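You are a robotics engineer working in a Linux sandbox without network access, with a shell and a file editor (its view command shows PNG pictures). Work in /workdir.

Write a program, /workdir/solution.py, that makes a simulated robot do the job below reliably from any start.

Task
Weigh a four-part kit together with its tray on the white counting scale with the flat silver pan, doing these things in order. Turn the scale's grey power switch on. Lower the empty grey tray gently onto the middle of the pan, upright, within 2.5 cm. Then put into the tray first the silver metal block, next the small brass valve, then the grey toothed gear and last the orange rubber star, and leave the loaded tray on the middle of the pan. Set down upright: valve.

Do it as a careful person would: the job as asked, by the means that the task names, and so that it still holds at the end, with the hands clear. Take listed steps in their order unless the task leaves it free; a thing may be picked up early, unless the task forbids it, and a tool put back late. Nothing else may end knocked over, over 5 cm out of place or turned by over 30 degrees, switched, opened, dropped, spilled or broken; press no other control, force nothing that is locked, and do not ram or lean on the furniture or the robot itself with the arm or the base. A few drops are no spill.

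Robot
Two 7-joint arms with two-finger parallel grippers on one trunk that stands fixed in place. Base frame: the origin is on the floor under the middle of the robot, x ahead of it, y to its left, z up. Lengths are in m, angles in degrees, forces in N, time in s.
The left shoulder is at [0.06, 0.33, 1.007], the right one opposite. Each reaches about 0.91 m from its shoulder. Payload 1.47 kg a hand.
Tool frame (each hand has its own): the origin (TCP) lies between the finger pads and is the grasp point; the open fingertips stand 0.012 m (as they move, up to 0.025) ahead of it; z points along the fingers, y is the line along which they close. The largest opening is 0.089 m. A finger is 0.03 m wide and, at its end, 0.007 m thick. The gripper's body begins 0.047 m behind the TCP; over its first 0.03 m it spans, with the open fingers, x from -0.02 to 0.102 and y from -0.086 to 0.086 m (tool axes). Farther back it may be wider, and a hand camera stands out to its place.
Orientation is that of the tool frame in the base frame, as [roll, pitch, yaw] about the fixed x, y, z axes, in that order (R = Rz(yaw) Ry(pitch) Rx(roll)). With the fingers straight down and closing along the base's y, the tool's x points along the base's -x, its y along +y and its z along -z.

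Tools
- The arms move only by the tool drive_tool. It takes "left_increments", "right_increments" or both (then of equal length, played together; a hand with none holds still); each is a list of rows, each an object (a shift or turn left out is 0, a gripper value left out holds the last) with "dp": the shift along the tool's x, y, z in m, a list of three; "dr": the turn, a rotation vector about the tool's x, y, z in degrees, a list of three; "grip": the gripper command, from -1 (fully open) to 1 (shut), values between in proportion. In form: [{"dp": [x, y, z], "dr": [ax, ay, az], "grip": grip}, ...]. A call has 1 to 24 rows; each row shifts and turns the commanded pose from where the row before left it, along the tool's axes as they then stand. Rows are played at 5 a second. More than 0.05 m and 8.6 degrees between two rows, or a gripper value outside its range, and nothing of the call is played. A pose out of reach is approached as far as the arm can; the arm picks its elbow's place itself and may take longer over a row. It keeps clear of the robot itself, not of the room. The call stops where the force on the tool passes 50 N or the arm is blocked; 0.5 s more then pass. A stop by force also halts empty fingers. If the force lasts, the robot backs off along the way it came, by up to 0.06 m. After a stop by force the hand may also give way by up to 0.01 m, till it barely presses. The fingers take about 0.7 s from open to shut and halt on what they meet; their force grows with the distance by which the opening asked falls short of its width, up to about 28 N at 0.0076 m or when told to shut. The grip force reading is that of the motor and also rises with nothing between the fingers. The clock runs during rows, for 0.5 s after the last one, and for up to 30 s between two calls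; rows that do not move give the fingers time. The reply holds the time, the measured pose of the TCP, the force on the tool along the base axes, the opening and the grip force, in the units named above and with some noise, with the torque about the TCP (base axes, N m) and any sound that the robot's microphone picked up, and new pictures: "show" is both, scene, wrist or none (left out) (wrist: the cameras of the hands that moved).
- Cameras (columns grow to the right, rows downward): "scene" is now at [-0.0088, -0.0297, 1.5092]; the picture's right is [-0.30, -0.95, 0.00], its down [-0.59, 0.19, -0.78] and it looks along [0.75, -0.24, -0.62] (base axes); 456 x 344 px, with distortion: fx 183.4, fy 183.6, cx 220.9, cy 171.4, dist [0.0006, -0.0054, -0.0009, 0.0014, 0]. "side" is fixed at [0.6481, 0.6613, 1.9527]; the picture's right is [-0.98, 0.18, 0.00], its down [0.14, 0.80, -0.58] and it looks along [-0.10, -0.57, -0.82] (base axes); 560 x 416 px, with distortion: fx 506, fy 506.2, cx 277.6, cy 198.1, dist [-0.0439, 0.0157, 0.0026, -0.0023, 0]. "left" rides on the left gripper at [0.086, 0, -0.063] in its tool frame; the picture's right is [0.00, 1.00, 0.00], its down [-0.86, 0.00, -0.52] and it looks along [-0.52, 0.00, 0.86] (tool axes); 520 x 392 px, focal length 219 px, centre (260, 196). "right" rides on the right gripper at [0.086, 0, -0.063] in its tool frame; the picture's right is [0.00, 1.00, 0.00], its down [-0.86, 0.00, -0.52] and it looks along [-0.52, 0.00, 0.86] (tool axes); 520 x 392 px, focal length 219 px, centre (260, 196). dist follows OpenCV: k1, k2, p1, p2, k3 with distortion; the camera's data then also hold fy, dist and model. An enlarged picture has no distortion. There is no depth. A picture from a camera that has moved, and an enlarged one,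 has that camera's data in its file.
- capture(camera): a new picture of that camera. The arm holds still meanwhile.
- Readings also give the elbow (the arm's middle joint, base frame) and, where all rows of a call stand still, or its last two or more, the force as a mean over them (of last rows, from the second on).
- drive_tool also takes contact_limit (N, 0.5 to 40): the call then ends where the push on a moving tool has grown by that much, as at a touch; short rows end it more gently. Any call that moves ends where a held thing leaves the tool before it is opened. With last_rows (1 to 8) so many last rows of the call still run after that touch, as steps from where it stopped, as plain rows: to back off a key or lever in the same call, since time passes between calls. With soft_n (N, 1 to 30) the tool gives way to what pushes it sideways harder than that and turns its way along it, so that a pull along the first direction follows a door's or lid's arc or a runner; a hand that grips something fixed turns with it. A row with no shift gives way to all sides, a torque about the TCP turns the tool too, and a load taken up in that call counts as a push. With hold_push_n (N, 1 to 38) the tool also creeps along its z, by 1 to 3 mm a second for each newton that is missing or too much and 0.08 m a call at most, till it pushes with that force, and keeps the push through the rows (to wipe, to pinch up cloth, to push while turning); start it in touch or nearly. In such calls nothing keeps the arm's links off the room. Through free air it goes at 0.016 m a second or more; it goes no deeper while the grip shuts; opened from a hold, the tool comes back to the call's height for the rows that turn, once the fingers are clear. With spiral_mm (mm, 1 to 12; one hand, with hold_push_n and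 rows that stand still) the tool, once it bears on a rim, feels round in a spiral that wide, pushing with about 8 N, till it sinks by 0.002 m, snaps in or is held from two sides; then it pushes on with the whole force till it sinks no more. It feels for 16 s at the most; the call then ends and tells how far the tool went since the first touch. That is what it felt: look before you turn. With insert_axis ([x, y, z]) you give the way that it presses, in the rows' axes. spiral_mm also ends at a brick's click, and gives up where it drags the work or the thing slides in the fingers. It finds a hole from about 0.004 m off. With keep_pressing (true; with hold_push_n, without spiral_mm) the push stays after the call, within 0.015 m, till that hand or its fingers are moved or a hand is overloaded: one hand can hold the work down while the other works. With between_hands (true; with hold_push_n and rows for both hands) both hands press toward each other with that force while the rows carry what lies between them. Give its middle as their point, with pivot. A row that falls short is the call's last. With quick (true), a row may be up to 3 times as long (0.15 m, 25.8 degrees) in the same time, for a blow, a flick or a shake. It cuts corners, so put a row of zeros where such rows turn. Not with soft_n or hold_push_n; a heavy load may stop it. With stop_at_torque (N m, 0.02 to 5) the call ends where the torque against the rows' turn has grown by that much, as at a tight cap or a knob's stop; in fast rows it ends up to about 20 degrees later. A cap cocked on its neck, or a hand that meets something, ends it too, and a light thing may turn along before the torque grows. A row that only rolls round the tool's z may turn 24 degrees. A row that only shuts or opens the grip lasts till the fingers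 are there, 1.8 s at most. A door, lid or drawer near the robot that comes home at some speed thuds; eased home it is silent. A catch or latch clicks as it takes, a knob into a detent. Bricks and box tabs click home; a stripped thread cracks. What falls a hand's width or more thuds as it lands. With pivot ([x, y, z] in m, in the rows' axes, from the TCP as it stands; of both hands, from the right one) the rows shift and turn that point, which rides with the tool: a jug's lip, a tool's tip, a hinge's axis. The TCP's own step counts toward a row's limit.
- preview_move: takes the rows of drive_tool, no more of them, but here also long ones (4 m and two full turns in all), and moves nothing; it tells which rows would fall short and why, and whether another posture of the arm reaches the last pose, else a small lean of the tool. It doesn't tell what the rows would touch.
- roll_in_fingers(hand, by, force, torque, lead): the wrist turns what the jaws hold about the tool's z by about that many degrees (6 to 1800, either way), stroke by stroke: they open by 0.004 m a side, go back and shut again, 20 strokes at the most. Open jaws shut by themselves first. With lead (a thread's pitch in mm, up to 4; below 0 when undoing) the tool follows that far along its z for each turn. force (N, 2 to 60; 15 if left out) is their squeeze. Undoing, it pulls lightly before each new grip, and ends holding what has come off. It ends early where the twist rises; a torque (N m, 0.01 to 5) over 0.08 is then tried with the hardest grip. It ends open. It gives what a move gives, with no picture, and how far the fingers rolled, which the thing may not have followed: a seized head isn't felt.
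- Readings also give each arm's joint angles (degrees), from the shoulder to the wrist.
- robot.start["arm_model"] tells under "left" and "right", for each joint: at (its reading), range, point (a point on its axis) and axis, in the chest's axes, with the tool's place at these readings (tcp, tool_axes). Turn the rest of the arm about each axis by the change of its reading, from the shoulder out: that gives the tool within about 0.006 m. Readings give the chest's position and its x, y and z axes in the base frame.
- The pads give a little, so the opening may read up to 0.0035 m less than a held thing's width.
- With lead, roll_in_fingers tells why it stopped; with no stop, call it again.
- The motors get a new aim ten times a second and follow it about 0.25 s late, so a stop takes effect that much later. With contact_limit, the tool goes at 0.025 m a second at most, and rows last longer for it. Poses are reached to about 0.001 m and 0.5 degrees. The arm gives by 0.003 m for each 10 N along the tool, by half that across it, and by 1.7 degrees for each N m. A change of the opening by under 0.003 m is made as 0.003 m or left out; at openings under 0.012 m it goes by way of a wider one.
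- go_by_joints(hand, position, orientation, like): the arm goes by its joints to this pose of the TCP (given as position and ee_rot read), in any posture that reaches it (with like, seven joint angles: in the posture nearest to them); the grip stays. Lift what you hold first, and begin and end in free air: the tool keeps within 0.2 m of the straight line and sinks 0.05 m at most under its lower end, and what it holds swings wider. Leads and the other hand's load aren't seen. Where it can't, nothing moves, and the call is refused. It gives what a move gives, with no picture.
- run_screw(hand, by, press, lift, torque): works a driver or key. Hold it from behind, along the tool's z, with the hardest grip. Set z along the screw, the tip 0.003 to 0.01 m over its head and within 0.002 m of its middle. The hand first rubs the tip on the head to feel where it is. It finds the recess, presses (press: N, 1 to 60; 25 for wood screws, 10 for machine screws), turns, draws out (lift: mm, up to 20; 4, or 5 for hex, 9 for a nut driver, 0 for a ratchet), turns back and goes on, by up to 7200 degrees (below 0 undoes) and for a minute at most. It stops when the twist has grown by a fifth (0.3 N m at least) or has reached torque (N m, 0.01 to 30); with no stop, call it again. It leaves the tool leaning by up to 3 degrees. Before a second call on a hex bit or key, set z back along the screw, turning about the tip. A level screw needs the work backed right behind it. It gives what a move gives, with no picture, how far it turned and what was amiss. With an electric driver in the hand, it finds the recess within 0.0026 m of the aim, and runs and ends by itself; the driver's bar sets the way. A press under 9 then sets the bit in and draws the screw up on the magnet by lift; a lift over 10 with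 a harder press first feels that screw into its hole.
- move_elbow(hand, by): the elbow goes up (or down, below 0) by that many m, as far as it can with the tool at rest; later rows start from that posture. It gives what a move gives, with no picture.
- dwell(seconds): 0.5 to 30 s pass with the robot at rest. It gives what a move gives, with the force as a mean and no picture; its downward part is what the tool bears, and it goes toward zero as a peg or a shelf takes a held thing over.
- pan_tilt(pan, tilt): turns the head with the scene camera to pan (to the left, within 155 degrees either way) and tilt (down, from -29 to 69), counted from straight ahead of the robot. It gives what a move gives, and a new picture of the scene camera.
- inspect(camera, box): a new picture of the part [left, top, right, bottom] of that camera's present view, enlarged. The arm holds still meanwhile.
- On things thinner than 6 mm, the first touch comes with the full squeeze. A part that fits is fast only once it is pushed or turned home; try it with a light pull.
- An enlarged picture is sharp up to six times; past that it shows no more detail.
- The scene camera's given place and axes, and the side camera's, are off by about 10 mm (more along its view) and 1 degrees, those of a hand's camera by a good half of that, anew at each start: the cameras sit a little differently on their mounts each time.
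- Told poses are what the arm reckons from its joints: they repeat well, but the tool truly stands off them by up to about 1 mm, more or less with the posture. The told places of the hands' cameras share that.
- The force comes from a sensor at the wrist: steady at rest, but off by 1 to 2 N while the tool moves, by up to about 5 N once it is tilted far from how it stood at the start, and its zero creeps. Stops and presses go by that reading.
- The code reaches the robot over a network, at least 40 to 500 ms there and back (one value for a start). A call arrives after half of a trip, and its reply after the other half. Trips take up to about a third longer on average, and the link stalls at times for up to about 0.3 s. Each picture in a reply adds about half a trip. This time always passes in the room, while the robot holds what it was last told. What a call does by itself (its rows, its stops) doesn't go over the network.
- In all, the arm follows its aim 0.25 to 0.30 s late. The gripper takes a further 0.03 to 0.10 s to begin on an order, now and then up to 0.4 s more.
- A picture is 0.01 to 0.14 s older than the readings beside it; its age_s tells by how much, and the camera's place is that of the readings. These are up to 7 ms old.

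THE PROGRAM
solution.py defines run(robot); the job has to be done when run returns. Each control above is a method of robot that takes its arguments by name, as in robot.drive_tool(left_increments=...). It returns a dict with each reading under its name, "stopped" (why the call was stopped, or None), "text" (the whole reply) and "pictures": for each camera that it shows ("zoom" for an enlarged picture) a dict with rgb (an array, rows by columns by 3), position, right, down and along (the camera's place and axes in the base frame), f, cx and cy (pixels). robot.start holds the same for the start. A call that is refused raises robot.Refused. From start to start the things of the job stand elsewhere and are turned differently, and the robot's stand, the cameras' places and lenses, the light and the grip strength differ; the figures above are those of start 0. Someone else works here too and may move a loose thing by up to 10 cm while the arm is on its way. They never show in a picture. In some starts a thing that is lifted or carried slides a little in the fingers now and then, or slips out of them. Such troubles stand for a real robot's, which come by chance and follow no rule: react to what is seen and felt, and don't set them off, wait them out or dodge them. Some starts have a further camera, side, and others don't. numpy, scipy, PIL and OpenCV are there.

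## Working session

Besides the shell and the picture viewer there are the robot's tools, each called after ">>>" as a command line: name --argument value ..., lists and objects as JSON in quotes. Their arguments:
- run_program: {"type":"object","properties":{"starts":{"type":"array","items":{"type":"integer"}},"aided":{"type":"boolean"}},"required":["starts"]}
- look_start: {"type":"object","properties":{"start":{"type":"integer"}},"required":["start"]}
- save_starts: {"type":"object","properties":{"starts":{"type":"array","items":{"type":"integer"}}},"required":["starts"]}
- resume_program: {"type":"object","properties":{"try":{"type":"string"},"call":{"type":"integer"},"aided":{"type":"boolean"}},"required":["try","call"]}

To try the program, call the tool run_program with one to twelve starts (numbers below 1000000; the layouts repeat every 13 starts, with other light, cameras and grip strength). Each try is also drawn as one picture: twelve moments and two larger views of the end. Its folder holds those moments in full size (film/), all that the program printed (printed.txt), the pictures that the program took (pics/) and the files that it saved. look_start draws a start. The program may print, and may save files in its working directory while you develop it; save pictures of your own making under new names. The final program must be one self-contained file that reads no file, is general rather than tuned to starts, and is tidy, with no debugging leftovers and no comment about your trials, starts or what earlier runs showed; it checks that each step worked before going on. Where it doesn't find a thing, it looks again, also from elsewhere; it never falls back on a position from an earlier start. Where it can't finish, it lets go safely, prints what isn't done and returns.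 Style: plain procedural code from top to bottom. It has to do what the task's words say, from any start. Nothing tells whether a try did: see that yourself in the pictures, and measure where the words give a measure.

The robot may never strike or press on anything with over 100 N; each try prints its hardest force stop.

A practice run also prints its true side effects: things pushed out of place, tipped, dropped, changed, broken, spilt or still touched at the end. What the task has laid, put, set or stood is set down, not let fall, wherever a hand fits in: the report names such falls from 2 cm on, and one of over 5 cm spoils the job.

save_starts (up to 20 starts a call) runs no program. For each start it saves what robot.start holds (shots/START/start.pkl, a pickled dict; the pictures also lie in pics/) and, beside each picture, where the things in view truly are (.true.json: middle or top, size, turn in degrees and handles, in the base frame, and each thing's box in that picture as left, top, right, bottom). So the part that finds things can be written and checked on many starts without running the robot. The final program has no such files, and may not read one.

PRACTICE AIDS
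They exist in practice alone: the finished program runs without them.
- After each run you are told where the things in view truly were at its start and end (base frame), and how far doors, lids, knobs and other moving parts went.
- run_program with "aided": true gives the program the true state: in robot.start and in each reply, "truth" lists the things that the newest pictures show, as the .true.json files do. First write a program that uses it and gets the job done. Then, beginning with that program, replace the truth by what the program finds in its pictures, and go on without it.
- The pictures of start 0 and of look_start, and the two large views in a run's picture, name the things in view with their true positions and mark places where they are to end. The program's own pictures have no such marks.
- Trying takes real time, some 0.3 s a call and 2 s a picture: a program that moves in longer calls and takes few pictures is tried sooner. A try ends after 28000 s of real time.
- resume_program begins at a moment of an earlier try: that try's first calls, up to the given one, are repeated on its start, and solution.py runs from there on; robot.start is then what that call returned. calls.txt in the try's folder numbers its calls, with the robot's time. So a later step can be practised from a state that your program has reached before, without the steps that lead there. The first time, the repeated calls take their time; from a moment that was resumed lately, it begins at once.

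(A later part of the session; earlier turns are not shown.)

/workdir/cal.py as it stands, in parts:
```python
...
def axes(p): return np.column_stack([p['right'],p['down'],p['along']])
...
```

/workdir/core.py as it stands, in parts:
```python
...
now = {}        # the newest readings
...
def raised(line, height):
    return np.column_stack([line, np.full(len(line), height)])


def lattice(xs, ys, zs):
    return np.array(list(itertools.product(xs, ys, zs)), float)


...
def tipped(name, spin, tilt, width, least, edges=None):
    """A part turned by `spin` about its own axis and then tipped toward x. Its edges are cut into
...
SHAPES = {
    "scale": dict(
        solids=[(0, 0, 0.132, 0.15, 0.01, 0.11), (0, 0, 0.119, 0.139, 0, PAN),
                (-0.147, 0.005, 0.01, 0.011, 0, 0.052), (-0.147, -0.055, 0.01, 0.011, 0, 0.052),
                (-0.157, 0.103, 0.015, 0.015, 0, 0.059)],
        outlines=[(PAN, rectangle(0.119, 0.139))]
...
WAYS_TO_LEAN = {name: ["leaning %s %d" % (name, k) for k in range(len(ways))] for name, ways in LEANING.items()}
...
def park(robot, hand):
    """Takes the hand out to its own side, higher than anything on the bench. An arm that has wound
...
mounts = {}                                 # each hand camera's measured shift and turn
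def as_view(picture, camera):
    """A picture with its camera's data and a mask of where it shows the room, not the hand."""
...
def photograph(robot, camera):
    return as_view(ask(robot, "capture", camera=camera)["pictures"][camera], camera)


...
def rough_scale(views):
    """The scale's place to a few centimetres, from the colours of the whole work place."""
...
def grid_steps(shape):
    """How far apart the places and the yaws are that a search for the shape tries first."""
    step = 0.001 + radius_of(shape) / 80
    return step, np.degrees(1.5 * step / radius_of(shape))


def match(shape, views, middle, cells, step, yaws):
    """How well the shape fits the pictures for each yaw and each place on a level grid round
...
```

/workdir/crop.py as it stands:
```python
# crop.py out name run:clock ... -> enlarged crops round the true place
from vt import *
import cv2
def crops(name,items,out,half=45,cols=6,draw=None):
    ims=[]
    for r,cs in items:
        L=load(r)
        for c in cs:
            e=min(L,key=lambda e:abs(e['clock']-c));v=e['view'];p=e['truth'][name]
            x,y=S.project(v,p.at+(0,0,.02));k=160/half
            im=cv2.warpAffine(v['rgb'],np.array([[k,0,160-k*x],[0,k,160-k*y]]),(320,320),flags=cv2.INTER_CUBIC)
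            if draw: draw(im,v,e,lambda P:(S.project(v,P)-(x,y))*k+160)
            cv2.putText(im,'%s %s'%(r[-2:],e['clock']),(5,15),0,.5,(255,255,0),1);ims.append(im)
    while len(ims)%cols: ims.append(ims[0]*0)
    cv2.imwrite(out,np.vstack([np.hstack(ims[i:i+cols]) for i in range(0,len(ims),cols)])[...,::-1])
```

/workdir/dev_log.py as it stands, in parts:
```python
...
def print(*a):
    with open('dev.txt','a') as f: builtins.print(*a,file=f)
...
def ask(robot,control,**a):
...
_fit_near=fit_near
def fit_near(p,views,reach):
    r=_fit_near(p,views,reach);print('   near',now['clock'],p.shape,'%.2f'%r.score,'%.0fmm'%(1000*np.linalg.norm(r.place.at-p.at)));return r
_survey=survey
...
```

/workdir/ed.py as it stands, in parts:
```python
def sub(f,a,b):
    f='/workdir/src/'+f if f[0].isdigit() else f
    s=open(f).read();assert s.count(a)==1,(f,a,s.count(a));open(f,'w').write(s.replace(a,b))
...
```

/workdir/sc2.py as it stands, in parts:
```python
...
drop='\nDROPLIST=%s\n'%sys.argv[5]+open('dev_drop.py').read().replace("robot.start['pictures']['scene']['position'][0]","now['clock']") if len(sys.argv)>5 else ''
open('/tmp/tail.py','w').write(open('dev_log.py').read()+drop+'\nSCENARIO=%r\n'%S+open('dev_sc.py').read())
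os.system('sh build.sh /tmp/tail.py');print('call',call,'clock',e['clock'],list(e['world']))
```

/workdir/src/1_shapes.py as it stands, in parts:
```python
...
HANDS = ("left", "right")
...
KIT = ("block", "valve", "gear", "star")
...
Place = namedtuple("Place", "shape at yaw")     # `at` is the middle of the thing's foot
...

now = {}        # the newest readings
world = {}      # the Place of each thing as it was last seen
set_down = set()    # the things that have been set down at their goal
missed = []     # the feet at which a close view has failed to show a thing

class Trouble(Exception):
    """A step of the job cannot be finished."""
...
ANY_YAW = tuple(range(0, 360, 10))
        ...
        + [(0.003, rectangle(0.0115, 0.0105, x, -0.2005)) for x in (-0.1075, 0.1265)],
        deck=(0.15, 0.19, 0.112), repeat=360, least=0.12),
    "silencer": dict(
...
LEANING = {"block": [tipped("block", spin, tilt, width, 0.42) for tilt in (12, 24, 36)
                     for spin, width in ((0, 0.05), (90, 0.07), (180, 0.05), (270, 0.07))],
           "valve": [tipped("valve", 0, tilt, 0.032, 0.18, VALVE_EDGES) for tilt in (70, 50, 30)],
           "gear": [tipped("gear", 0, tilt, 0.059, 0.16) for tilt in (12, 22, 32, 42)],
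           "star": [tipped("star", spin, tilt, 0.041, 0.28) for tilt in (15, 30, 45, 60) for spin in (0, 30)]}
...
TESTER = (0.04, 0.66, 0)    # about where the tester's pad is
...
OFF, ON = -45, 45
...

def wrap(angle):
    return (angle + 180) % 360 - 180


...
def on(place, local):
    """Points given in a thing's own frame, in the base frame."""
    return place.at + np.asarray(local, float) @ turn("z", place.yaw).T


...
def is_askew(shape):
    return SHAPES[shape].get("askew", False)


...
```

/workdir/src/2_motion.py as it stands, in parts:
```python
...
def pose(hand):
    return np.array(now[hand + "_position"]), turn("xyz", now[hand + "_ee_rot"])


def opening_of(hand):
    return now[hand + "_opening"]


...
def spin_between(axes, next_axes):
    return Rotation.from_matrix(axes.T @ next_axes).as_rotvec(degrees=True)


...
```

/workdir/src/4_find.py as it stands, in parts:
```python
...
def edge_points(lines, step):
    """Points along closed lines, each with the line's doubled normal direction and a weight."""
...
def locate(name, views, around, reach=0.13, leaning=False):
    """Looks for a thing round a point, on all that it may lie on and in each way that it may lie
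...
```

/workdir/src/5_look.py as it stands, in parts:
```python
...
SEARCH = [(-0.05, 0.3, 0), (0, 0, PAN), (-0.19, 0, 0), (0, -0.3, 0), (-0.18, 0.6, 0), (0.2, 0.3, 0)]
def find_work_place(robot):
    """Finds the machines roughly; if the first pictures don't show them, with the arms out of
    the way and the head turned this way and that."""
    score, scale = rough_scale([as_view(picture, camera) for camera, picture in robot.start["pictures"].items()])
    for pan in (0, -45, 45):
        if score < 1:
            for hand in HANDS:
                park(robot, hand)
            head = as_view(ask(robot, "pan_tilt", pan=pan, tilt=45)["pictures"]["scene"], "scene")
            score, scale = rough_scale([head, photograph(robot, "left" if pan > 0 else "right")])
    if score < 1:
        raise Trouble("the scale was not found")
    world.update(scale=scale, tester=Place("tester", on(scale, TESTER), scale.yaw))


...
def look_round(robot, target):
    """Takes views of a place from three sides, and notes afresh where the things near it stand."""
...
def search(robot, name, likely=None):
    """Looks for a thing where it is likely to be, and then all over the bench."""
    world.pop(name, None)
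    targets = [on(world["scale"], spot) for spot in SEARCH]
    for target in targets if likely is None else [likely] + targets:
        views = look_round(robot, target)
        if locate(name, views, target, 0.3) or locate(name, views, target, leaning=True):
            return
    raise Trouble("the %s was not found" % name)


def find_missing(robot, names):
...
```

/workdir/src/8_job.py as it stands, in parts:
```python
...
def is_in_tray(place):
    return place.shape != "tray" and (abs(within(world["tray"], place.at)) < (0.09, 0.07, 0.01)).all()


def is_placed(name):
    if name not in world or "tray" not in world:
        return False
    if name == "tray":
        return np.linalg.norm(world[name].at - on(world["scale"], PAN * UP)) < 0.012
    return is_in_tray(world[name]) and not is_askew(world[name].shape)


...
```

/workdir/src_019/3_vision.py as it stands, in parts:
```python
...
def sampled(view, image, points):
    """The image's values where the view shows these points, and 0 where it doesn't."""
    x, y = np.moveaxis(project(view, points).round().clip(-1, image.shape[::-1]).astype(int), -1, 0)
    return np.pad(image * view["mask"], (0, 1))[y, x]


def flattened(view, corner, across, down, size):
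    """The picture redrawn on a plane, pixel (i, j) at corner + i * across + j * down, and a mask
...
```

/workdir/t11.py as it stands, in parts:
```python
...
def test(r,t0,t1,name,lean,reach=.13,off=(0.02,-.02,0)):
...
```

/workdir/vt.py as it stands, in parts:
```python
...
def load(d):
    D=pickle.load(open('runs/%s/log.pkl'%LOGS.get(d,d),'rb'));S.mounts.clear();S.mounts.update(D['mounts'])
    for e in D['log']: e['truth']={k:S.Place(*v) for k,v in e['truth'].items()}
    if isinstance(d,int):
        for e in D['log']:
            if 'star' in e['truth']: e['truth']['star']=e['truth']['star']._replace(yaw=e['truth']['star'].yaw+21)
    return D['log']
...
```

View /tmp/c.png

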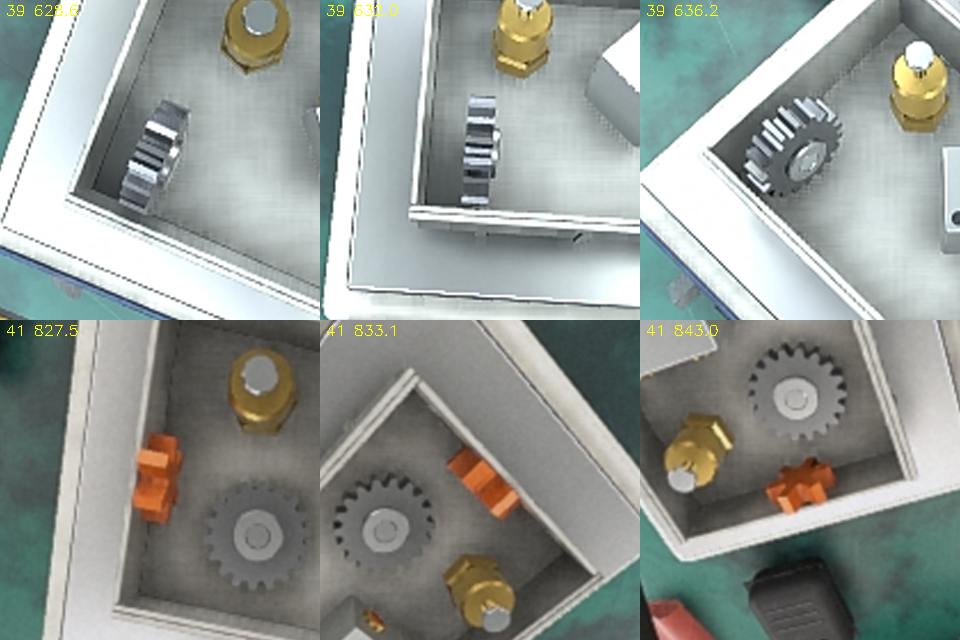

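```bash
cd /workdir; cat > t12.py <<'E'
from t11 import *
import core
def setlean(name,shapes):
    ks=['leaning %s %d'%(name,k) for k in range(len(shapes))]
    WAYS_TO_LEAN[name]=ks; SHAPES.update(zip(ks,shapes))
def both(name,zs):
    h,line=SHAPES[name]['outlines'][0][:2]
    return [raised(np.vstack([line,line[0]]),z) for z in zs]
def ribs(name):
    h,line=SHAPES[name]['outlines'][0][:2]
    return [lattice([x],[y],[0,h]) for x,y in line if x<-0.005 and np.hypot(x,y)>0.02]
setlean('gear',[tipped('gear',0,90,.059,.16),tipped('gear',0,90,.059,.16,both('gear',[0,.012])),tipped('gear',0,90,.059,.16,both('gear',[.012])+ribs('gear')),tipped('gear',10,90,.059,.16,both('gear',[.012])+ribs('gear'))])
test('025_start39',628,637,'gear',1,off=(0.02,-.02,.13))
setlean('star',[tipped('star',s,90,.041,.28) for s in (0,30)]+[tipped('star',s,90,.041,.28,both('star',[0,.014])) for s in(0,30)]+[tipped('star',0,90,.041,.28,both('star',[.014])+ribs('star'))])
test('025_start41',827,844,'star',1,off=(0.02,-.02,.13))
E
python3 t12.py
```

```text
/workdir/core.py:692: RuntimeWarning: invalid value encountered in scalar divide
  length / count / np.sqrt(lengths.sum())) for k in range(count)]
Traceback (most recent call last):
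  File "/workdir/t12.py", line 13, in <module>
    test('025_start39',628,637,'gear',1,off=(0.02,-.02,.13))
    ~~~~^^^^^^^^^^^^^^^^^^^^^^^^^^^^^^^^^^^^^^^^^^^^^^^^^^^^
  File "/workdir/t11.py", line 14, in test
    ok=locate(name,V,np.r_[t.at[:2],.8]+off,reach,lean)
  File "/workdir/core.py", line 824, in locate
    seen = best_fit(shape, views, np.r_[around[:2], level], reach, step, yaws,
  File "/workdir/t11.py", line 7, in bf
    r=_bf(shape,views,middle,reach,step,yaws,w)
  File "/workdir/core.py", line 746, in best_fit
    k, y, x = np.average(top, 0, scores[tuple(top.T)] - 0.9 * abs(scores.max()) + 1e-6)
              ~~~~~~~~~~^^^^^^^^^^^^^^^^^^^^^^^^^^^^^^^^^^^^^^^^^^^^^^^^^^^^^^^^^^^^^^^
ZeroDivisionError: Weights sum to zero, can't be normalized
```

```bash
cd /workdir; sed -i 's/,90,\./,86,./g' t12.py; python3 t12.py 2>&1 | tail -5
```

```text
025_start39 gear 3 2.95 2.41 1.97 2.00 ('leaning gear 0', array([72., 28.,  1.]), 89, 179.0, 90) 41s
025_start41 star 3 1.94 1.92 1.36 1.35 1.23 ('leaning star 0', array([-20.,   5.,   5.]), 90, 9.0, 90) 33s
```

```bash
cd /workdir; for n in tester scale; do echo $n $(grep -h "near.* $n " runs/01[7-9]*/dev.txt runs/02*/dev.txt | awk '{print $4}' | sort -n | tr '\n' ' '); done; for n in tray silencer block valve gear star; do echo "$n survey: $(grep -h -E "see [0-9.]+ $n (9|10|8|1[1-9]|20) " runs/01[7-9]*/dev.txt runs/02*/dev.txt | awk '{m=0;for(i=5;i<=NF;i++) if($i ~ /^[0-9]\.[0-9][0-9]$/ && $i>m) m=$i; print m}' | sort -n | tr '\n' ' ')"; done; grep -l "tray slipped" runs/*/dev.txt runs/*/printed.txt; grep -h "slipped" runs/01*/dev.txt | sort | uniq -c; cat vt.py; ls shots | tr '\n' ' '
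```

```text
tester 0.93 0.94 1.01 1.06 1.09 1.09 1.12 1.12 1.15 1.16 1.16 1.17 1.20 1.23 1.49 1.49 1.50 1.51 1.53 1.59 1.73 1.81
scale 1.26 1.33 1.36 1.41 1.44 1.44 1.46 1.47 1.50 1.54 1.55 1.55 1.59 1.59 1.63 1.63 1.63 1.63 1.75 1.82 1.93 1.95
tray survey: 0.96 1.11 1.13 1.15 1.17 1.17 1.22 1.23 1.26 1.27 1.27 1.32 1.32 1.34 1.34 1.42 1.50 1.58 1.60 1.94 
silencer survey: 1.21 1.28 1.30 1.36 1.45 1.49 1.51 1.51 1.52 1.57 1.60 1.60 1.61 1.62 1.70 1.72 1.81 1.82 1.84 1.86 
block survey: 1.12 1.29 1.34 1.37 1.40 1.43 1.43 1.46 1.46 1.48 1.48 1.49 1.52 1.53 1.54 1.55 1.58 1.59 1.64 1.66 
valve survey: 1.42 1.43 1.44 1.47 1.51 1.54 1.54 1.55 1.56 1.59 1.62 1.63 1.63 1.65 1.66 1.75 1.81 1.81 1.84 1.87 
gear survey: 1.52 1.54 1.59 1.67 1.73 1.75 1.84 1.88 1.89 1.91 1.93 1.98 1.98 2.03 2.06 2.10 2.13 2.20 2.20 2.29 
star survey: 1.62 1.67 1.69 1.71 1.71 1.74 1.74 1.77 1.77 1.78 1.78 1.78 1.84 1.89 1.89 1.96 1.99 2.00 2.02 2.03 
runs/025_start41/dev.txt
      5 the block slipped out
      4 the gear slipped out
      2 the star slipped out
# offline vision tests on logs
import pickle,sys,time,numpy as np,glob
import core as S
LOGS={0:'008_start0',1:'009_start1',2:'009_start2',3:'009_start3',5:'009_start5',**{k:'013_start%d'%k for k in(4,6,7,8,9,10,11,12)}}
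def load(d):
    D=pickle.load(open('runs/%s/log.pkl'%LOGS.get(d,d),'rb'));S.mounts.clear();S.mounts.update(D['mounts'])
    for e in D['log']: e['truth']={k:S.Place(*v) for k,v in e['truth'].items()}
    if isinstance(d,int):
        for e in D['log']:
            if 'star' in e['truth']: e['truth']['star']=e['truth']['star']._replace(yaw=e['truth']['star'].yaw+21)
    return D['log']
def survey_views(L):
    out=[e for e in L if e['clock']>0]
    n=next((i for i in range(1,len(out)) if i>=10 or(i>=7 and out[i]['clock']-out[i-1]['clock']>14 and out[i-1]['view']['camera']=='left')),len(out))
    return out[:n],out[n:]
def err(p,t):
    rep=S.SHAPES[p.shape]['repeat'] or 360
    return '%5.1f %5.1f %4.0f'%(*(1000*(p.at-t.at))[:2],(p.yaw-t.yaw+rep/2)%rep-rep/2 if rep<360 else 0)
0 1 10 1000 1001 11 12 13 14 15 16 17 18 19 2 20 21 22 23 24 25 3 4 5 54321 6 7 777777 8 9 
```

>>> save_starts --starts '[200,201,202,203,204,205,206,207,208,209,210,211,212,213,214,215,216,217,218,219]'

```text
shots/200: start.pkl, pics/000_scene.true.json, pics/000_right.true.json, pics/000_left.true.json, pics/000_side.true.json
shots/201: start.pkl, pics/000_scene.true.json, pics/000_right.true.json, pics/000_left.true.json, pics/000_side.true.json
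shots/202: start.pkl, pics/000_scene.true.json, pics/000_right.true.json, pics/000_left.true.json, pics/000_side.true.json
shots/203: start.pkl, pics/000_scene.true.json, pics/000_right.true.json, pics/000_left.true.json, pics/000_side.true.json
shots/204: start.pkl, pics/000_scene.true.json, pics/000_right.true.json, pics/000_left.true.json, pics/000_side.true.json
shots/205: start.pkl, pics/000_scene.true.json, pics/000_right.true.json, pics/000_left.true.json, pics/000_side.true.json
shots/206: start.pkl, pics/000_scene.true.json, pics/000_right.true.json, pics/000_left.true.json, pics/000_side.true.json
shots/207: start.pkl, pics/000_scene.true.json, pics/000_right.true.json, pics/000_left.true.json, pics/000_side.true.json
shots/208: start.pkl, pics/000_scene.true.json, pics/000_right.true.json, pics/000_left.true.json, pics/000_side.true.json
shots/209: start.pkl, pics/000_scene.true.json, pics/000_right.true.json, pics/000_left.true.json, pics/000_side.true.json
shots/210: start.pkl, pics/000_scene.true.json, pics/000_right.true.json, pics/000_left.true.json, pics/000_side.true.json
shots/211: start.pkl, pics/000_scene.true.json, pics/000_right.true.json, pics/000_left.true.json, pics/000_side.true.json
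shots/212: start.pkl, pics/000_scene.true.json, pics/000_right.true.json, pics/000_left.true.json, pics/000_side.true.json
shots/213: start.pkl, pics/000_scene.true.json, pics/000_right.true.json, pics/000_left.true.json, pics/000_side.true.json
shots/214: start.pkl, pics/000_scene.true.json, pics/000_right.true.json, pics/000_left.true.json, pics/000_side.true.json
shots/215: start.pkl, pics/000_scene.true.json, pics/000_right.true.json, pics/000_left.true.json, pics/000_side.true.json
shots/216: start.pkl, pics/000_scene.true.json, pics/000_right.true.json, pics/000_left.true.json, pics/000_side.true.json
shots/217: start.pkl, pics/000_scene.true.json, pics/000_right.true.json, pics/000_left.true.json, pics/000_side.true.json
shots/218: start.pkl, pics/000_scene.true.json, pics/000_right.true.json, pics/000_left.true.json, pics/000_side.true.json
shots/219: start.pkl, pics/000_scene.true.json, pics/000_right.true.json, pics/000_left.true.json, pics/000_side.true.json
```

```bash
cd /workdir; cat > t13.py <<'E'
from vt import *
from core import *
import core,json,glob
for s in sorted(glob.glob('shots/*'),key=lambda d:int(d[6:])):
    st=pickle.load(open(s+'/start.pkl','rb'));now.clear();now.update(st);mounts.clear()
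    T=None
    for f in glob.glob(s+'/pics/*.true.json'):
        J=json.load(open(f));J=J if isinstance(J,list) else J.get('things',J)
        for t in J:
            if t['name']=='scale pan' and 'top' in t: T=t
    V={c:as_view(p,c) for c,p in st['pictures'].items()}
    sc,p=rough_scale(list(V.values()));s2,p2=rough_scale([V['scene']])
    e=lambda p:'%3.0f %3.0f'%(1000*np.linalg.norm(p.at[:2]-T['top'][:2]),(p.yaw-T['yaw']-90+90)%180-90) if T else '?'
    print(s[6:],len(V),'%.2f'%sc,e(p),'| %.2f'%s2,e(p2),flush=True)
E
timeout 550 python3 t13.py | paste - - -
```

```text
0 4 1.34  20  -2 | 2.06  39   0	1 4 1.40  17   1 | 2.22  20   1	2 4 1.59   5   1 | 2.10   8   1
3 4 1.34   8   1 | 1.70  24  -1	4 4 1.65   9   0 | 2.18  10  -1	5 4 1.44   8  -1 | 2.12  19  -1
6 4 1.21   7   1 | 1.68  30  -2	7 4 1.36   9  -1 | 1.79   6   0	8 4 1.57  13   1 | 2.14  22   2
9 4 1.59   8   1 | 1.97  26   1	10 4 1.46   3  -1 | 2.18  10  -1	11 4 1.40   3  -1 | 1.71   5   1
12 4 1.57  15  -1 | 2.05  28  -1	13 4 1.39  12   0 | 2.07   9  -1	14 4 1.45   5   0 | 2.22  21  -0
15 4 1.51   7   0 | 2.16  12   0	16 4 1.28   7  -1 | 1.64  31   1	17 4 1.51  17   1 | 2.19  16   1
18 4 1.40  10  -1 | 2.07  12   0	19 4 1.38   4   1 | 1.58  11   1	20 4 1.21  12   0 | 2.09  10  -1
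21 4 1.47  24  -2 | 2.21  10  -1	22 4 1.52   5  -1 | 2.05   8   0	23 4 1.32  17  -1 | 1.89  19   1
24 4 1.31  24   0 | 1.39  35   0	25 4 1.44  15   1 | 2.18  25   2	200 4 1.41  17  -1 | 1.93  17   0
201 4 1.17  11  -2 | 1.61  10  -2	202 4 1.40  22  -1 | 1.84   9   1	203 4 1.44   6   1 | 2.07  13   1
204 4 1.46   7  -0 | 2.00  10   0	205 4 1.58  15  -1 | 2.26  17  -2	206 4 1.09  24   0 | 1.59  29   1
207 4 1.33   8   1 | 1.87  27   1	208 4 1.38  10  -2 | 1.97  21  -2	209 4 1.46   5   0 | 2.28   1  -0
210 4 1.39  14  -1 | 2.20  25  -3	211 4 1.21  10  -1 | 1.53  42   0	212 4 1.74   1  -1 | 2.24   6   0
213 4 1.29   2   3 | 1.94  12   2	214 4 1.30   1   0 | 1.55  14   1	215 4 1.38  15  -2 | 1.81   6  -1
216 4 1.49  10  -1 | 2.17  14   1	217 4 1.46  13  -2 | 2.19  19  -1	218 4 1.46  16  -1 | 2.14   3   1
219 4 1.37  11  -2 | 1.39   7  -0	1000 4 1.39  29  -1 | 2.09  31  -1	1001 4 1.45   7   1 | 1.97  48   1
54321 4 1.44  12  -2 | 2.27  19  -1	777777 4 1.52   8  -1 | 2.01  23   1	
```

```bash
cd /workdir; sed -i "s/sc,p=rough_scale(list(V.values()));s2,p2=rough_scale(\[V\['scene'\]\])/sc,p=rough_scale([V[c] for c in('scene','left','right')]);s2,p2=rough_scale([V[c] for c in('left','right')])/" t13.py; timeout 570 python3 t13.py | paste - - -
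```

```text
0 4 1.39  13  -2 | 1.17   8  -2	1 4 1.46   5   2 | 1.21  18   1	2 4 1.59   5   1 | 1.40   5   1
3 4 1.32  11  -1 | 1.23  13   0	4 4 1.77  11   0 | 1.54  11   0	5 4 1.58  10  -1 | 1.35  12   0
6 4 1.19   7   1 | 1.03  10  -1	7 4 1.43   9  -1 | 1.30  11  -1	8 4 1.56  13   1 | 1.38  13   1
9 4 1.53  10   1 | 1.29   5   1	10 4 1.55   4  -1 | 1.37   4   0	11 4 1.25   5   1 | 1.03  76  -1
12 4 1.52  10   1 | 1.34  12   1	13 4 1.46  12   0 | 1.15  27  -1	14 4 1.53   9   1 | 1.27  11   2
15 4 1.54  12   0 | 1.30  10   0	16 4 1.27   7  -1 | 1.16   7  -1	17 4 1.56  17   1 | 1.36   5   0
18 4 1.47  10   0 | 1.23   7  -2	19 4 1.21  10   1 | 1.09   9   0	20 4 1.25  29  -1 | 0.93  34  -1
21 4 1.54   8  -1 | 1.32  19   0	22 4 1.62   5  -1 | 1.45   5  -1	23 4 1.35  21   0 | 1.12  24  -4
24 4 1.22  24   0 | 1.33  11   0	25 4 1.53  11   0 | 1.27  12  -0	200 4 1.47  17  -1 | 1.32  12   1
201 4 1.15   3  -1 | 0.96   3  -1	202 4 1.42  22  -1 | 1.22   6  -1	203 4 1.47  10   2 | 1.30   5   1
204 4 1.53   9   1 | 1.41   9   1	205 4 1.68  15  -1 | 1.41  16   1	206 4 1.00  31   1 | 0.78   6   1
207 4 1.41  25  -2 | 1.22  25  -2	208 4 1.48  14  -1 | 1.30   9  -1	209 4 1.57   5   0 | 1.25   7   1
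210 4 1.45  25  -3 | 1.20  20  -1	211 4 1.17  17  -3 | 1.06  12  -2	212 4 1.70   1  -1 | 1.48   6   1
213 4 1.33   2   2 | 1.16   8   1	214 4 1.17  10   0 | 1.01  47   0	215 4 1.38  18   0 | 1.30  28  -1
216 4 1.56   9  -1 | 1.36  10   0	217 4 1.49   8  -1 | 1.34  10   0	218 4 1.56  13   1 | 1.34  12  -1
219 4 1.36   9  -2 | 1.38  14  -2	1000 4 1.42  31  -1 | 1.25  15  -0	1001 4 1.53   7   0 | 1.46   7   1
54321 4 1.54  13  -2 | 1.26  13  -3	777777 4 1.51   8  -1 | 1.33   7   0	
```

```bash
cd /workdir; cat > t14.py <<'E'
from vt import *
from core import *
import core,glob,sys
def truefalse(shape,V,t,reach):
    step,swing=grid_steps(shape);cells=round(reach/step)
    yaws=t.yaw+swing*np.arange(-4,5) if shape!='tray' else np.arange(0,180,swing)
    s=match(shape,V,t.at*(1,1,0)+(0,0,.8),cells,step,yaws).max(0)
    y,x=np.mgrid[-cells:cells+1,-cells:cells+1]*step;d=np.hypot(x,y)
    return '%.2f/%.2f'%(s[d<.012].max(),s[d>.02].max())
if __name__=='__main__':
  for r in sorted(glob.glob('runs/01[79]*')+glob.glob('runs/02[05]*')):
    try:L=load(r[5:])
    except Exception: continue
    E=[e for e in L if e['clock']>0][:10];V=[e['view'] for e in E];T=E[0]['truth']
    T={**E[-1]['truth'],**T}
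    print(r[5:],'tester',truefalse('tester',V,T['tester'],.07),'scale',truefalse('scale',V,T['scale'],.07),'tray',truefalse('tray',V,T['tray'],.1),flush=True)
E
timeout 570 python3 t14.py
```

```text
017_start1 tester 1.16/0.85 scale 1.85/1.00 tray 1.31/0.93
017_start2 tester 1.22/0.77 scale 1.82/1.08 tray 1.34/0.85
017_start3 tester 1.02/0.73 scale 1.60/0.95 tray 1.23/0.84
017_start4 tester 1.21/0.84 scale 1.45/1.13 tray 1.50/0.97
017_start6 tester 1.28/0.85 scale 1.68/1.05 tray 1.30/0.90
017_start7 tester 1.50/1.07 scale 1.56/1.00 tray 1.25/0.84
019_start29 tester 1.17/0.75 scale 1.70/1.12 tray 1.23/0.83
019_start32 tester 1.20/0.80 scale 1.84/1.05 tray 1.17/0.82
019_start34 tester 1.51/0.93 scale 1.39/1.06 tray 1.15/0.93
019_start35 tester 1.40/0.90 scale 1.90/1.15 tray 1.16/0.87
019_start36 tester 1.01/0.79 scale 1.54/1.04 tray 1.10/0.91
019_start38 tester 1.58/0.83 scale 1.58/1.06 tray 1.30/0.90
020_start26 tester 1.27/0.79 scale 1.87/1.10 tray 1.33/0.79
020_start31 tester 1.22/0.82 scale 1.83/1.11 tray 1.23/0.87
020_start33 tester 1.60/1.09 scale 1.45/1.03 tray 1.21/0.86
020_start37 tester 1.28/0.81 scale 1.53/1.02 tray 0.95/0.73
025_start39 tester 1.08/0.79 scale 1.65/1.11 tray 1.69/1.05
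025_start41 tester 1.49/0.91 scale 1.74/1.12 tray 1.34/0.98
025_start43 tester 1.21/0.78 scale 1.43/1.06 tray 1.37/0.93
025_start45 tester 1.15/0.81 scale 1.69/1.08 tray 1.05/0.79
```

```bash
cd /workdir; grep -h -E "see [0-9.]+ tray" runs/01[79]*/dev.txt runs/02*/dev.txt | grep -E "NOT" | cut -c1-100 | head -30; echo; for n in tray block valve gear star; do for k in 1 3; do echo "$n $k found: $(grep -h -E "see [0-9.]+ $n $k " runs/01[7-9]*/dev.txt runs/02*/dev.txt | grep -v -E "NOT|lean|fallen" | awk '{m=0;for(i=5;i<=NF;i++) if($i ~ /^[0-9]\.[0-9][0-9]$/ && $i>m) m=$i; print m}' | sort -n | head -8| tr '\n' ' ')"; done; done; grep -h -E "near.* (tray|block|valve|gear|star) " runs/01[79]*/dev.txt runs/02*/dev.txt | awk '{print $3,$4}' | sort -k1,1 -k2,2n | awk '{c[$1]++; if(c[$1]<=10) s[$1]=s[$1]" "$2} END{for(k in s) print k,c[k],s[k]}'
```

```text
   see 74.3 tray 10 0.96 0.40 NOT FOUND 17s
   see 136.7 tray 3 0.64 0.55 0.52 NOT FOUND 6s

tray 1 found: 1.70 1.71 1.81 1.83 1.87 1.87 1.88 1.89 
tray 3 found: 1.18 1.48 1.57 1.61 1.63 1.63 1.64 1.65 
block 1 found: 1.19 1.22 1.29 1.37 1.49 1.50 1.54 1.66 
block 3 found: 1.26 1.27 1.27 1.39 1.41 1.41 1.43 1.43 
valve 1 found: 1.52 1.54 1.54 1.54 1.55 1.56 1.58 1.63 
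valve 3 found: 1.24 1.36 1.48 1.49 1.51 1.52 1.52 1.55 
gear 1 found: 1.74 1.78 1.80 1.80 1.83 1.84 1.86 2.00 
gear 3 found: 1.84 1.87 1.93 1.95 1.96 1.97 1.98 1.99 
star 1 found: 1.93 2.09 2.17 2.19 2.22 2.22 2.22 2.24 
star 3 found: 1.34 1.36 1.37 1.39 1.82 1.90 1.95 1.97 
star 16  1.17 1.18 1.39 1.66 1.67 1.68 1.71 1.76 1.78 1.87
fallen 3  valve valve valve
block 30  on 0.26 0.27 0.47 0.55 0.55 0.56 0.56 0.57 0.59
gear 21  0.58 0.70 0.86 0.91 0.92 0.95 0.95 0.99 1.03 1.07
valve 28  0.35 0.37 0.56 0.66 0.67 0.69 0.70 0.76 0.79 0.83
tray 84  0.07 0.07 0.22 0.25 0.26 0.28 0.32 0.33 0.34 0.34
leaning 17  gear star star star valve valve valve valve valve valve
```

```bash
cd /workdir; cat ed.py; python3 - <<'E'
from ed import *
sub('src/1_shapes.py','repeat=360, least=0.12),','repeat=360, least=0.09),')
sub('src/5_look.py','''    score, scale = rough_scale([as_view(picture, camera) for camera, picture in robot.start["pictures"].items()])
    for pan in (0, -45, 45):
        if score < 1:
            for hand in HANDS:
                park(robot, hand)
            head = as_view(ask(robot, "pan_tilt", pan=pan, tilt=45)["pictures"]["scene"], "scene")
            score, scale = rough_scale([head, photograph(robot, "left" if pan > 0 else "right")])
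    if score < 1:
        raise Trouble("the scale was not found")
    world.update(scale=scale, tester=Place("tester", on(scale, TESTER), scale.yaw))
''','''    best = rough_scale([as_view(picture, camera) for camera, picture in robot.start["pictures"].items()])
    if best.score < 1:
        for hand in HANDS:
            park(robot, hand)
        for pan in (45, 15, -15, -45):
            view = as_view(ask(robot, "pan_tilt", pan=pan, tilt=45)["pictures"]["scene"], "scene")
            best = max(best, rough_scale([view]), key=lambda sighting: sighting.score)
    if best.score < 1:
        raise Trouble("the scale was not found")
    world.update(scale=best.place, tester=Place("tester", on(best.place, TESTER), best.place.yaw))
''')
sub('src/5_look.py','''    world.pop(name, None)
    targets = [on(world["scale"], spot) for spot in SEARCH]
    for target in targets if likely is None else [likely] + targets:
        views = look_round(robot, target)
        if locate(name, views, target, 0.3) or locate(name, views, target, leaning=True):
            return
    raise''','''    world.pop(name, None)
    if likely is not None:
        views = look_round(robot, likely)
        if locate(name, views, likely, 0.3) or locate(name, views, likely, 0.15, leaning=True):
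            return
    for target in on(world["scale"], SEARCH):
        if locate(name, look_round(robot, target), target, 0.3):
            return
    raise''')
sub('src/8_job.py','return is_in_tray(world[name]) and not is_askew(world[name].shape)','return is_in_tray(world[name]) and (name != "valve" or not is_askew(world[name].shape))')
E
awk 'length>110{print FILENAME":"FNR": "length": "$0}' src/*.py
```

```text
def sub(f,a,b):
    f='/workdir/src/'+f if f[0].isdigit() else f
    s=open(f).read();assert s.count(a)==1,(f,a,s.count(a));open(f,'w').write(s.replace(a,b))
def put(f,start,end,new):
    f='/workdir/src/'+f
    s=open(f).read();i=s.index(start);j=s.index(end,i+1) if end else len(s);open(f,'w').write(s[:i]+new+s[j:])
src/1_shapes.py:188: 112: WAYS_TO_LEAN = {name: ["leaning %s %d" % (name, k) for k in range(len(ways))] for name, ways in LEANING.items()}
src/2_motion.py:102: 114:         way += [(at + share * (next_at - at), axes @ Rotation.from_rotvec(share * spin, degrees=True).as_matrix())
src/3_vision.py:20: 120:         points = points[(points[:, 2] > -0.065) & (points[:, 0] < 0.03) & (abs(points[:, 1]) >= opening_of(camera) / 2)]
src/4_find.py:89: 111:         fits = [cv2.matchTemplate(field, image, cv2.TM_CCORR) for field in fields[height] if field is not None]
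src/7_pick.py:46: 111:         turned = 0 if plan.grip.yaws == ANY_YAW else (seen.yaw - before.yaw + repeat / 2) % repeat - repeat / 2
src/8_job.py:43: 114:         reached = OFF + 5 * np.argmin([np.linalg.norm(spin_between(pose(hand)[1], axes)) for _, axes in arc[:-2]])
src/8_job.py:56: 113:             image, seen = flattened(view, on(scale, (-0.142, 0.045, 0.092)), -axes[:, 1], -axes[:, 2], (105, 26))
```

```bash
cd /workdir; python3 - <<'E'
from ed import *
sub('1_shapes.py','''WAYS_TO_LEAN = {name: ["leaning %s %d" % (name, k) for k in range(len(ways))] for name, ways in LEANING.items()}''','''WAYS_TO_LEAN = {name: ["leaning %s %d" % (name, k) for k in range(len(LEANING[name]))] for name in KIT}''')
sub('1_shapes.py','''now = {}        # the newest readings
world = {}      # the Place of each thing as it was last seen
set_down = set()    # the things that have been set down at their goal
missed = []     # the feet at which a close view has failed to show a thing''','''now = {}            # the newest readings
world = {}          # the Place of each thing as it was last seen
set_down = set()    # the things that have been set down at their goal
missed = []         # the feet at which a close view has failed to show a thing''')
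sub('2_motion.py','''        way += [(at + share * (next_at - at), axes @ Rotation.from_rotvec(share * spin, degrees=True).as_matrix())
                for share in np.arange(1, count + 1) / count]''','''        shares = np.arange(1, count + 1)[:, None] / count
        way += zip(at + shares * (next_at - at), axes @ Rotation.from_rotvec(shares * spin, degrees=True).as_matrix())''')
sub('2_motion.py','''        way += zip(at + shares * (next_at - at), axes @ Rotation.from_rotvec(shares * spin, degrees=True).as_matrix())''','''        turns = Rotation.from_rotvec(shares * spin, degrees=True).as_matrix()
        way += zip(at + shares * (next_at - at), axes @ turns)''')
sub('3_vision.py','''        points = points[(points[:, 2] > -0.065) & (points[:, 0] < 0.03) & (abs(points[:, 1]) >= opening_of(camera) / 2)]
''','''        x, y, z = points.T
        points = points[(z > -0.065) & (x < 0.03) & (abs(y) >= opening_of(camera) / 2)]
''')
sub('4_find.py','''        fits = [cv2.matchTemplate(field, image, cv2.TM_CCORR) for field in fields[height] if field is not None]''','''        fits = [cv2.matchTemplate(edges, image, cv2.TM_CCORR)
                for edges in fields[height] if edges is not None]''')
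sub('7_pick.py','''        turned = 0 if plan.grip.yaws == ANY_YAW else (seen.yaw - before.yaw + repeat / 2) % repeat - repeat / 2''','''        turned = 0 if plan.grip.yaws == ANY_YAW else wrap(seen.yaw - before.yaw, repeat)''')
sub('1_shapes.py','''def wrap(angle):
    return (angle + 180) % 360 - 180''','''def wrap(angle, period=360):
    return (angle + period / 2) % period - period / 2''')
sub('8_job.py','''        reached = OFF + 5 * np.argmin([np.linalg.norm(spin_between(pose(hand)[1], axes)) for _, axes in arc[:-2]])
''','''        misses = [np.linalg.norm(spin_between(pose(hand)[1], axes)) for _, axes in arc[:-2]]
        reached = OFF + 5 * np.argmin(misses)
''')
sub('8_job.py','''            image, seen = flattened(view, on(scale, (-0.142, 0.045, 0.092)), -axes[:, 1], -axes[:, 2], (105, 26))
''','''            corner = on(scale, (-0.142, 0.045, 0.092))
            image, seen = flattened(view, corner, -axes[:, 1], -axes[:, 2], (105, 26))
''')
sub('dev_log.py','''    r=_fit_near(p,views,reach);print('   near',now['clock'],p.shape,'%.2f'%r.score,''','''    r=_fit_near(p,views,reach);print('   near',now['clock'],p.shape,'%.2f'%r.score,'of %.2f'%np.mean([sampled(v,v['mask'],on(p,np.vstack([raised(edge_points(l,.002)[:,:2],h) for h,*l in SHAPES[p.shape]['outlines']]))).mean() for v in views]),''')
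E
awk 'length>110{print FILENAME":"FNR": "length": "$0}' src/*.py; for f in src/*; do echo "$f head:$(head -2 $f | cat -A | cut -c1-20 | tr '\n' '|') tail:$(tail -2 $f | cat -A | cut -c1-20| tr '\n' '|')"; done; cat sc2.py dev_sc.py
```

```text
src/1_shapes.py head:"""Weigh a four-part|$| tail:    return [place fo|$|
src/2_motion.py head:# ------------------|$| tail:$|$|
src/3_vision.py head:# ------------------|$| tail:$|$|
src/4_find.py head:$|# ------------------| tail:$|$|
src/5_look.py head:$|# ------------------| tail:            search(r|$|
src/6_plan.py head:$|# ------------------| tail:    return None, Non|$|
src/7_pick.py head:$|# ------------------| tail:    return gaps.get(|$|
src/8_job.py head:$|# ------------------| tail:    for hand in HAND|        park(robot, |
# sc2.py run clock n_done "code" [drops]: scenario from the first picture at/after clock; prints the call to resume from
import sys,pickle,os
run,clock,n,code=sys.argv[1],float(sys.argv[2]),int(sys.argv[3]),sys.argv[4]
names=['tray','block','valve','gear','star'];D=pickle.load(open('runs/%s/log.pkl'%run,'rb'))
e=next(e for e in D['log'] if e['clock']>=clock-.01)
call=[int(l.split()[0]) for l in open('runs/%s/calls.txt'%run) if l[0].isdigit() and float(l.split()[1])<=e['clock']+.01][-1]
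S=dict(mounts={k:v.tolist() for k,v in D['mounts'].items()},world={k:(v[0],v[1].tolist(),float(v[2])) for k,v in e['world'].items()},done=names[:n],do=code,arm={k:v for k,v in pickle.load(open('shots/0/start.pkl','rb')).items() if k in('arm_model','chest position')})
drop='\nDROPLIST=%s\n'%sys.argv[5]+open('dev_drop.py').read().replace("robot.start['pictures']['scene']['position'][0]","now['clock']") if len(sys.argv)>5 else ''
open('/tmp/tail.py','w').write(open('dev_log.py').read()+drop+'\nSCENARIO=%r\n'%S+open('dev_sc.py').read())
os.system('sh build.sh /tmp/tail.py');print('call',call,'clock',e['clock'],list(e['world']))

# ---- dev scenario: take up the state of an earlier try and arrange a part
import json
SC=SCENARIO
def topple(robot,name,yaw,h=.044):
    p=world[name];d=turn('z',yaw)@(1,0,0);hand=min(HANDS,key=lambda k:np.linalg.norm(p.at-SHOULDER[k]));make_way_for(robot,hand)
    ty=min((yaw+90,yaw-90),key=lambda a:abs(wrap(a-heading(p.at-SHOULDER[hand]))))
    g=(p.at-.032*d+(h+.02)*UP,tool_axes(ty,5));set_fingers(robot,hand,0.004)
    drive(robot,hand,way_to(hand,(g[0]+.05*UP,g[1]))+[g],.02);shift(robot,hand,.036*d,.004);withdraw(robot,hand,.004)
def run(robot):
    now.update(SC['arm']);now.update(robot.start);eat(robot.start)
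    mounts.update({k:np.array(v) for k,v in SC['mounts'].items()});world.update({k:Place(v[0],np.array(v[1]),v[2]) for k,v in SC['world'].items()});set_down.update(SC['done'])
    try:
        exec(SC['do'])
        load_scale(robot);print('Done')
    except Trouble as t: print('Stopped',t)
    finally: pickle.dump(dict(log=LOG,mounts=mounts),open('log.pkl','wb'))
```

```bash
cd /workdir; cat > build.sh <<'E'
cd /workdir; python3 - "$1" <<'P'
import glob,sys
core='\n\n\n'.join(open(f).read().strip('\n') for f in sorted(glob.glob('src/[1-9]*.py')))+'\n'
open('core.py','w').write(core)
open('solution.py','w').write(core+(open(sys.argv[1]).read() if sys.argv[1] else ''))
P
python3 -c "import solution" && wc -l solution.py
E
sh build.sh dev_log.py
```

```text
1379 solution.py
```

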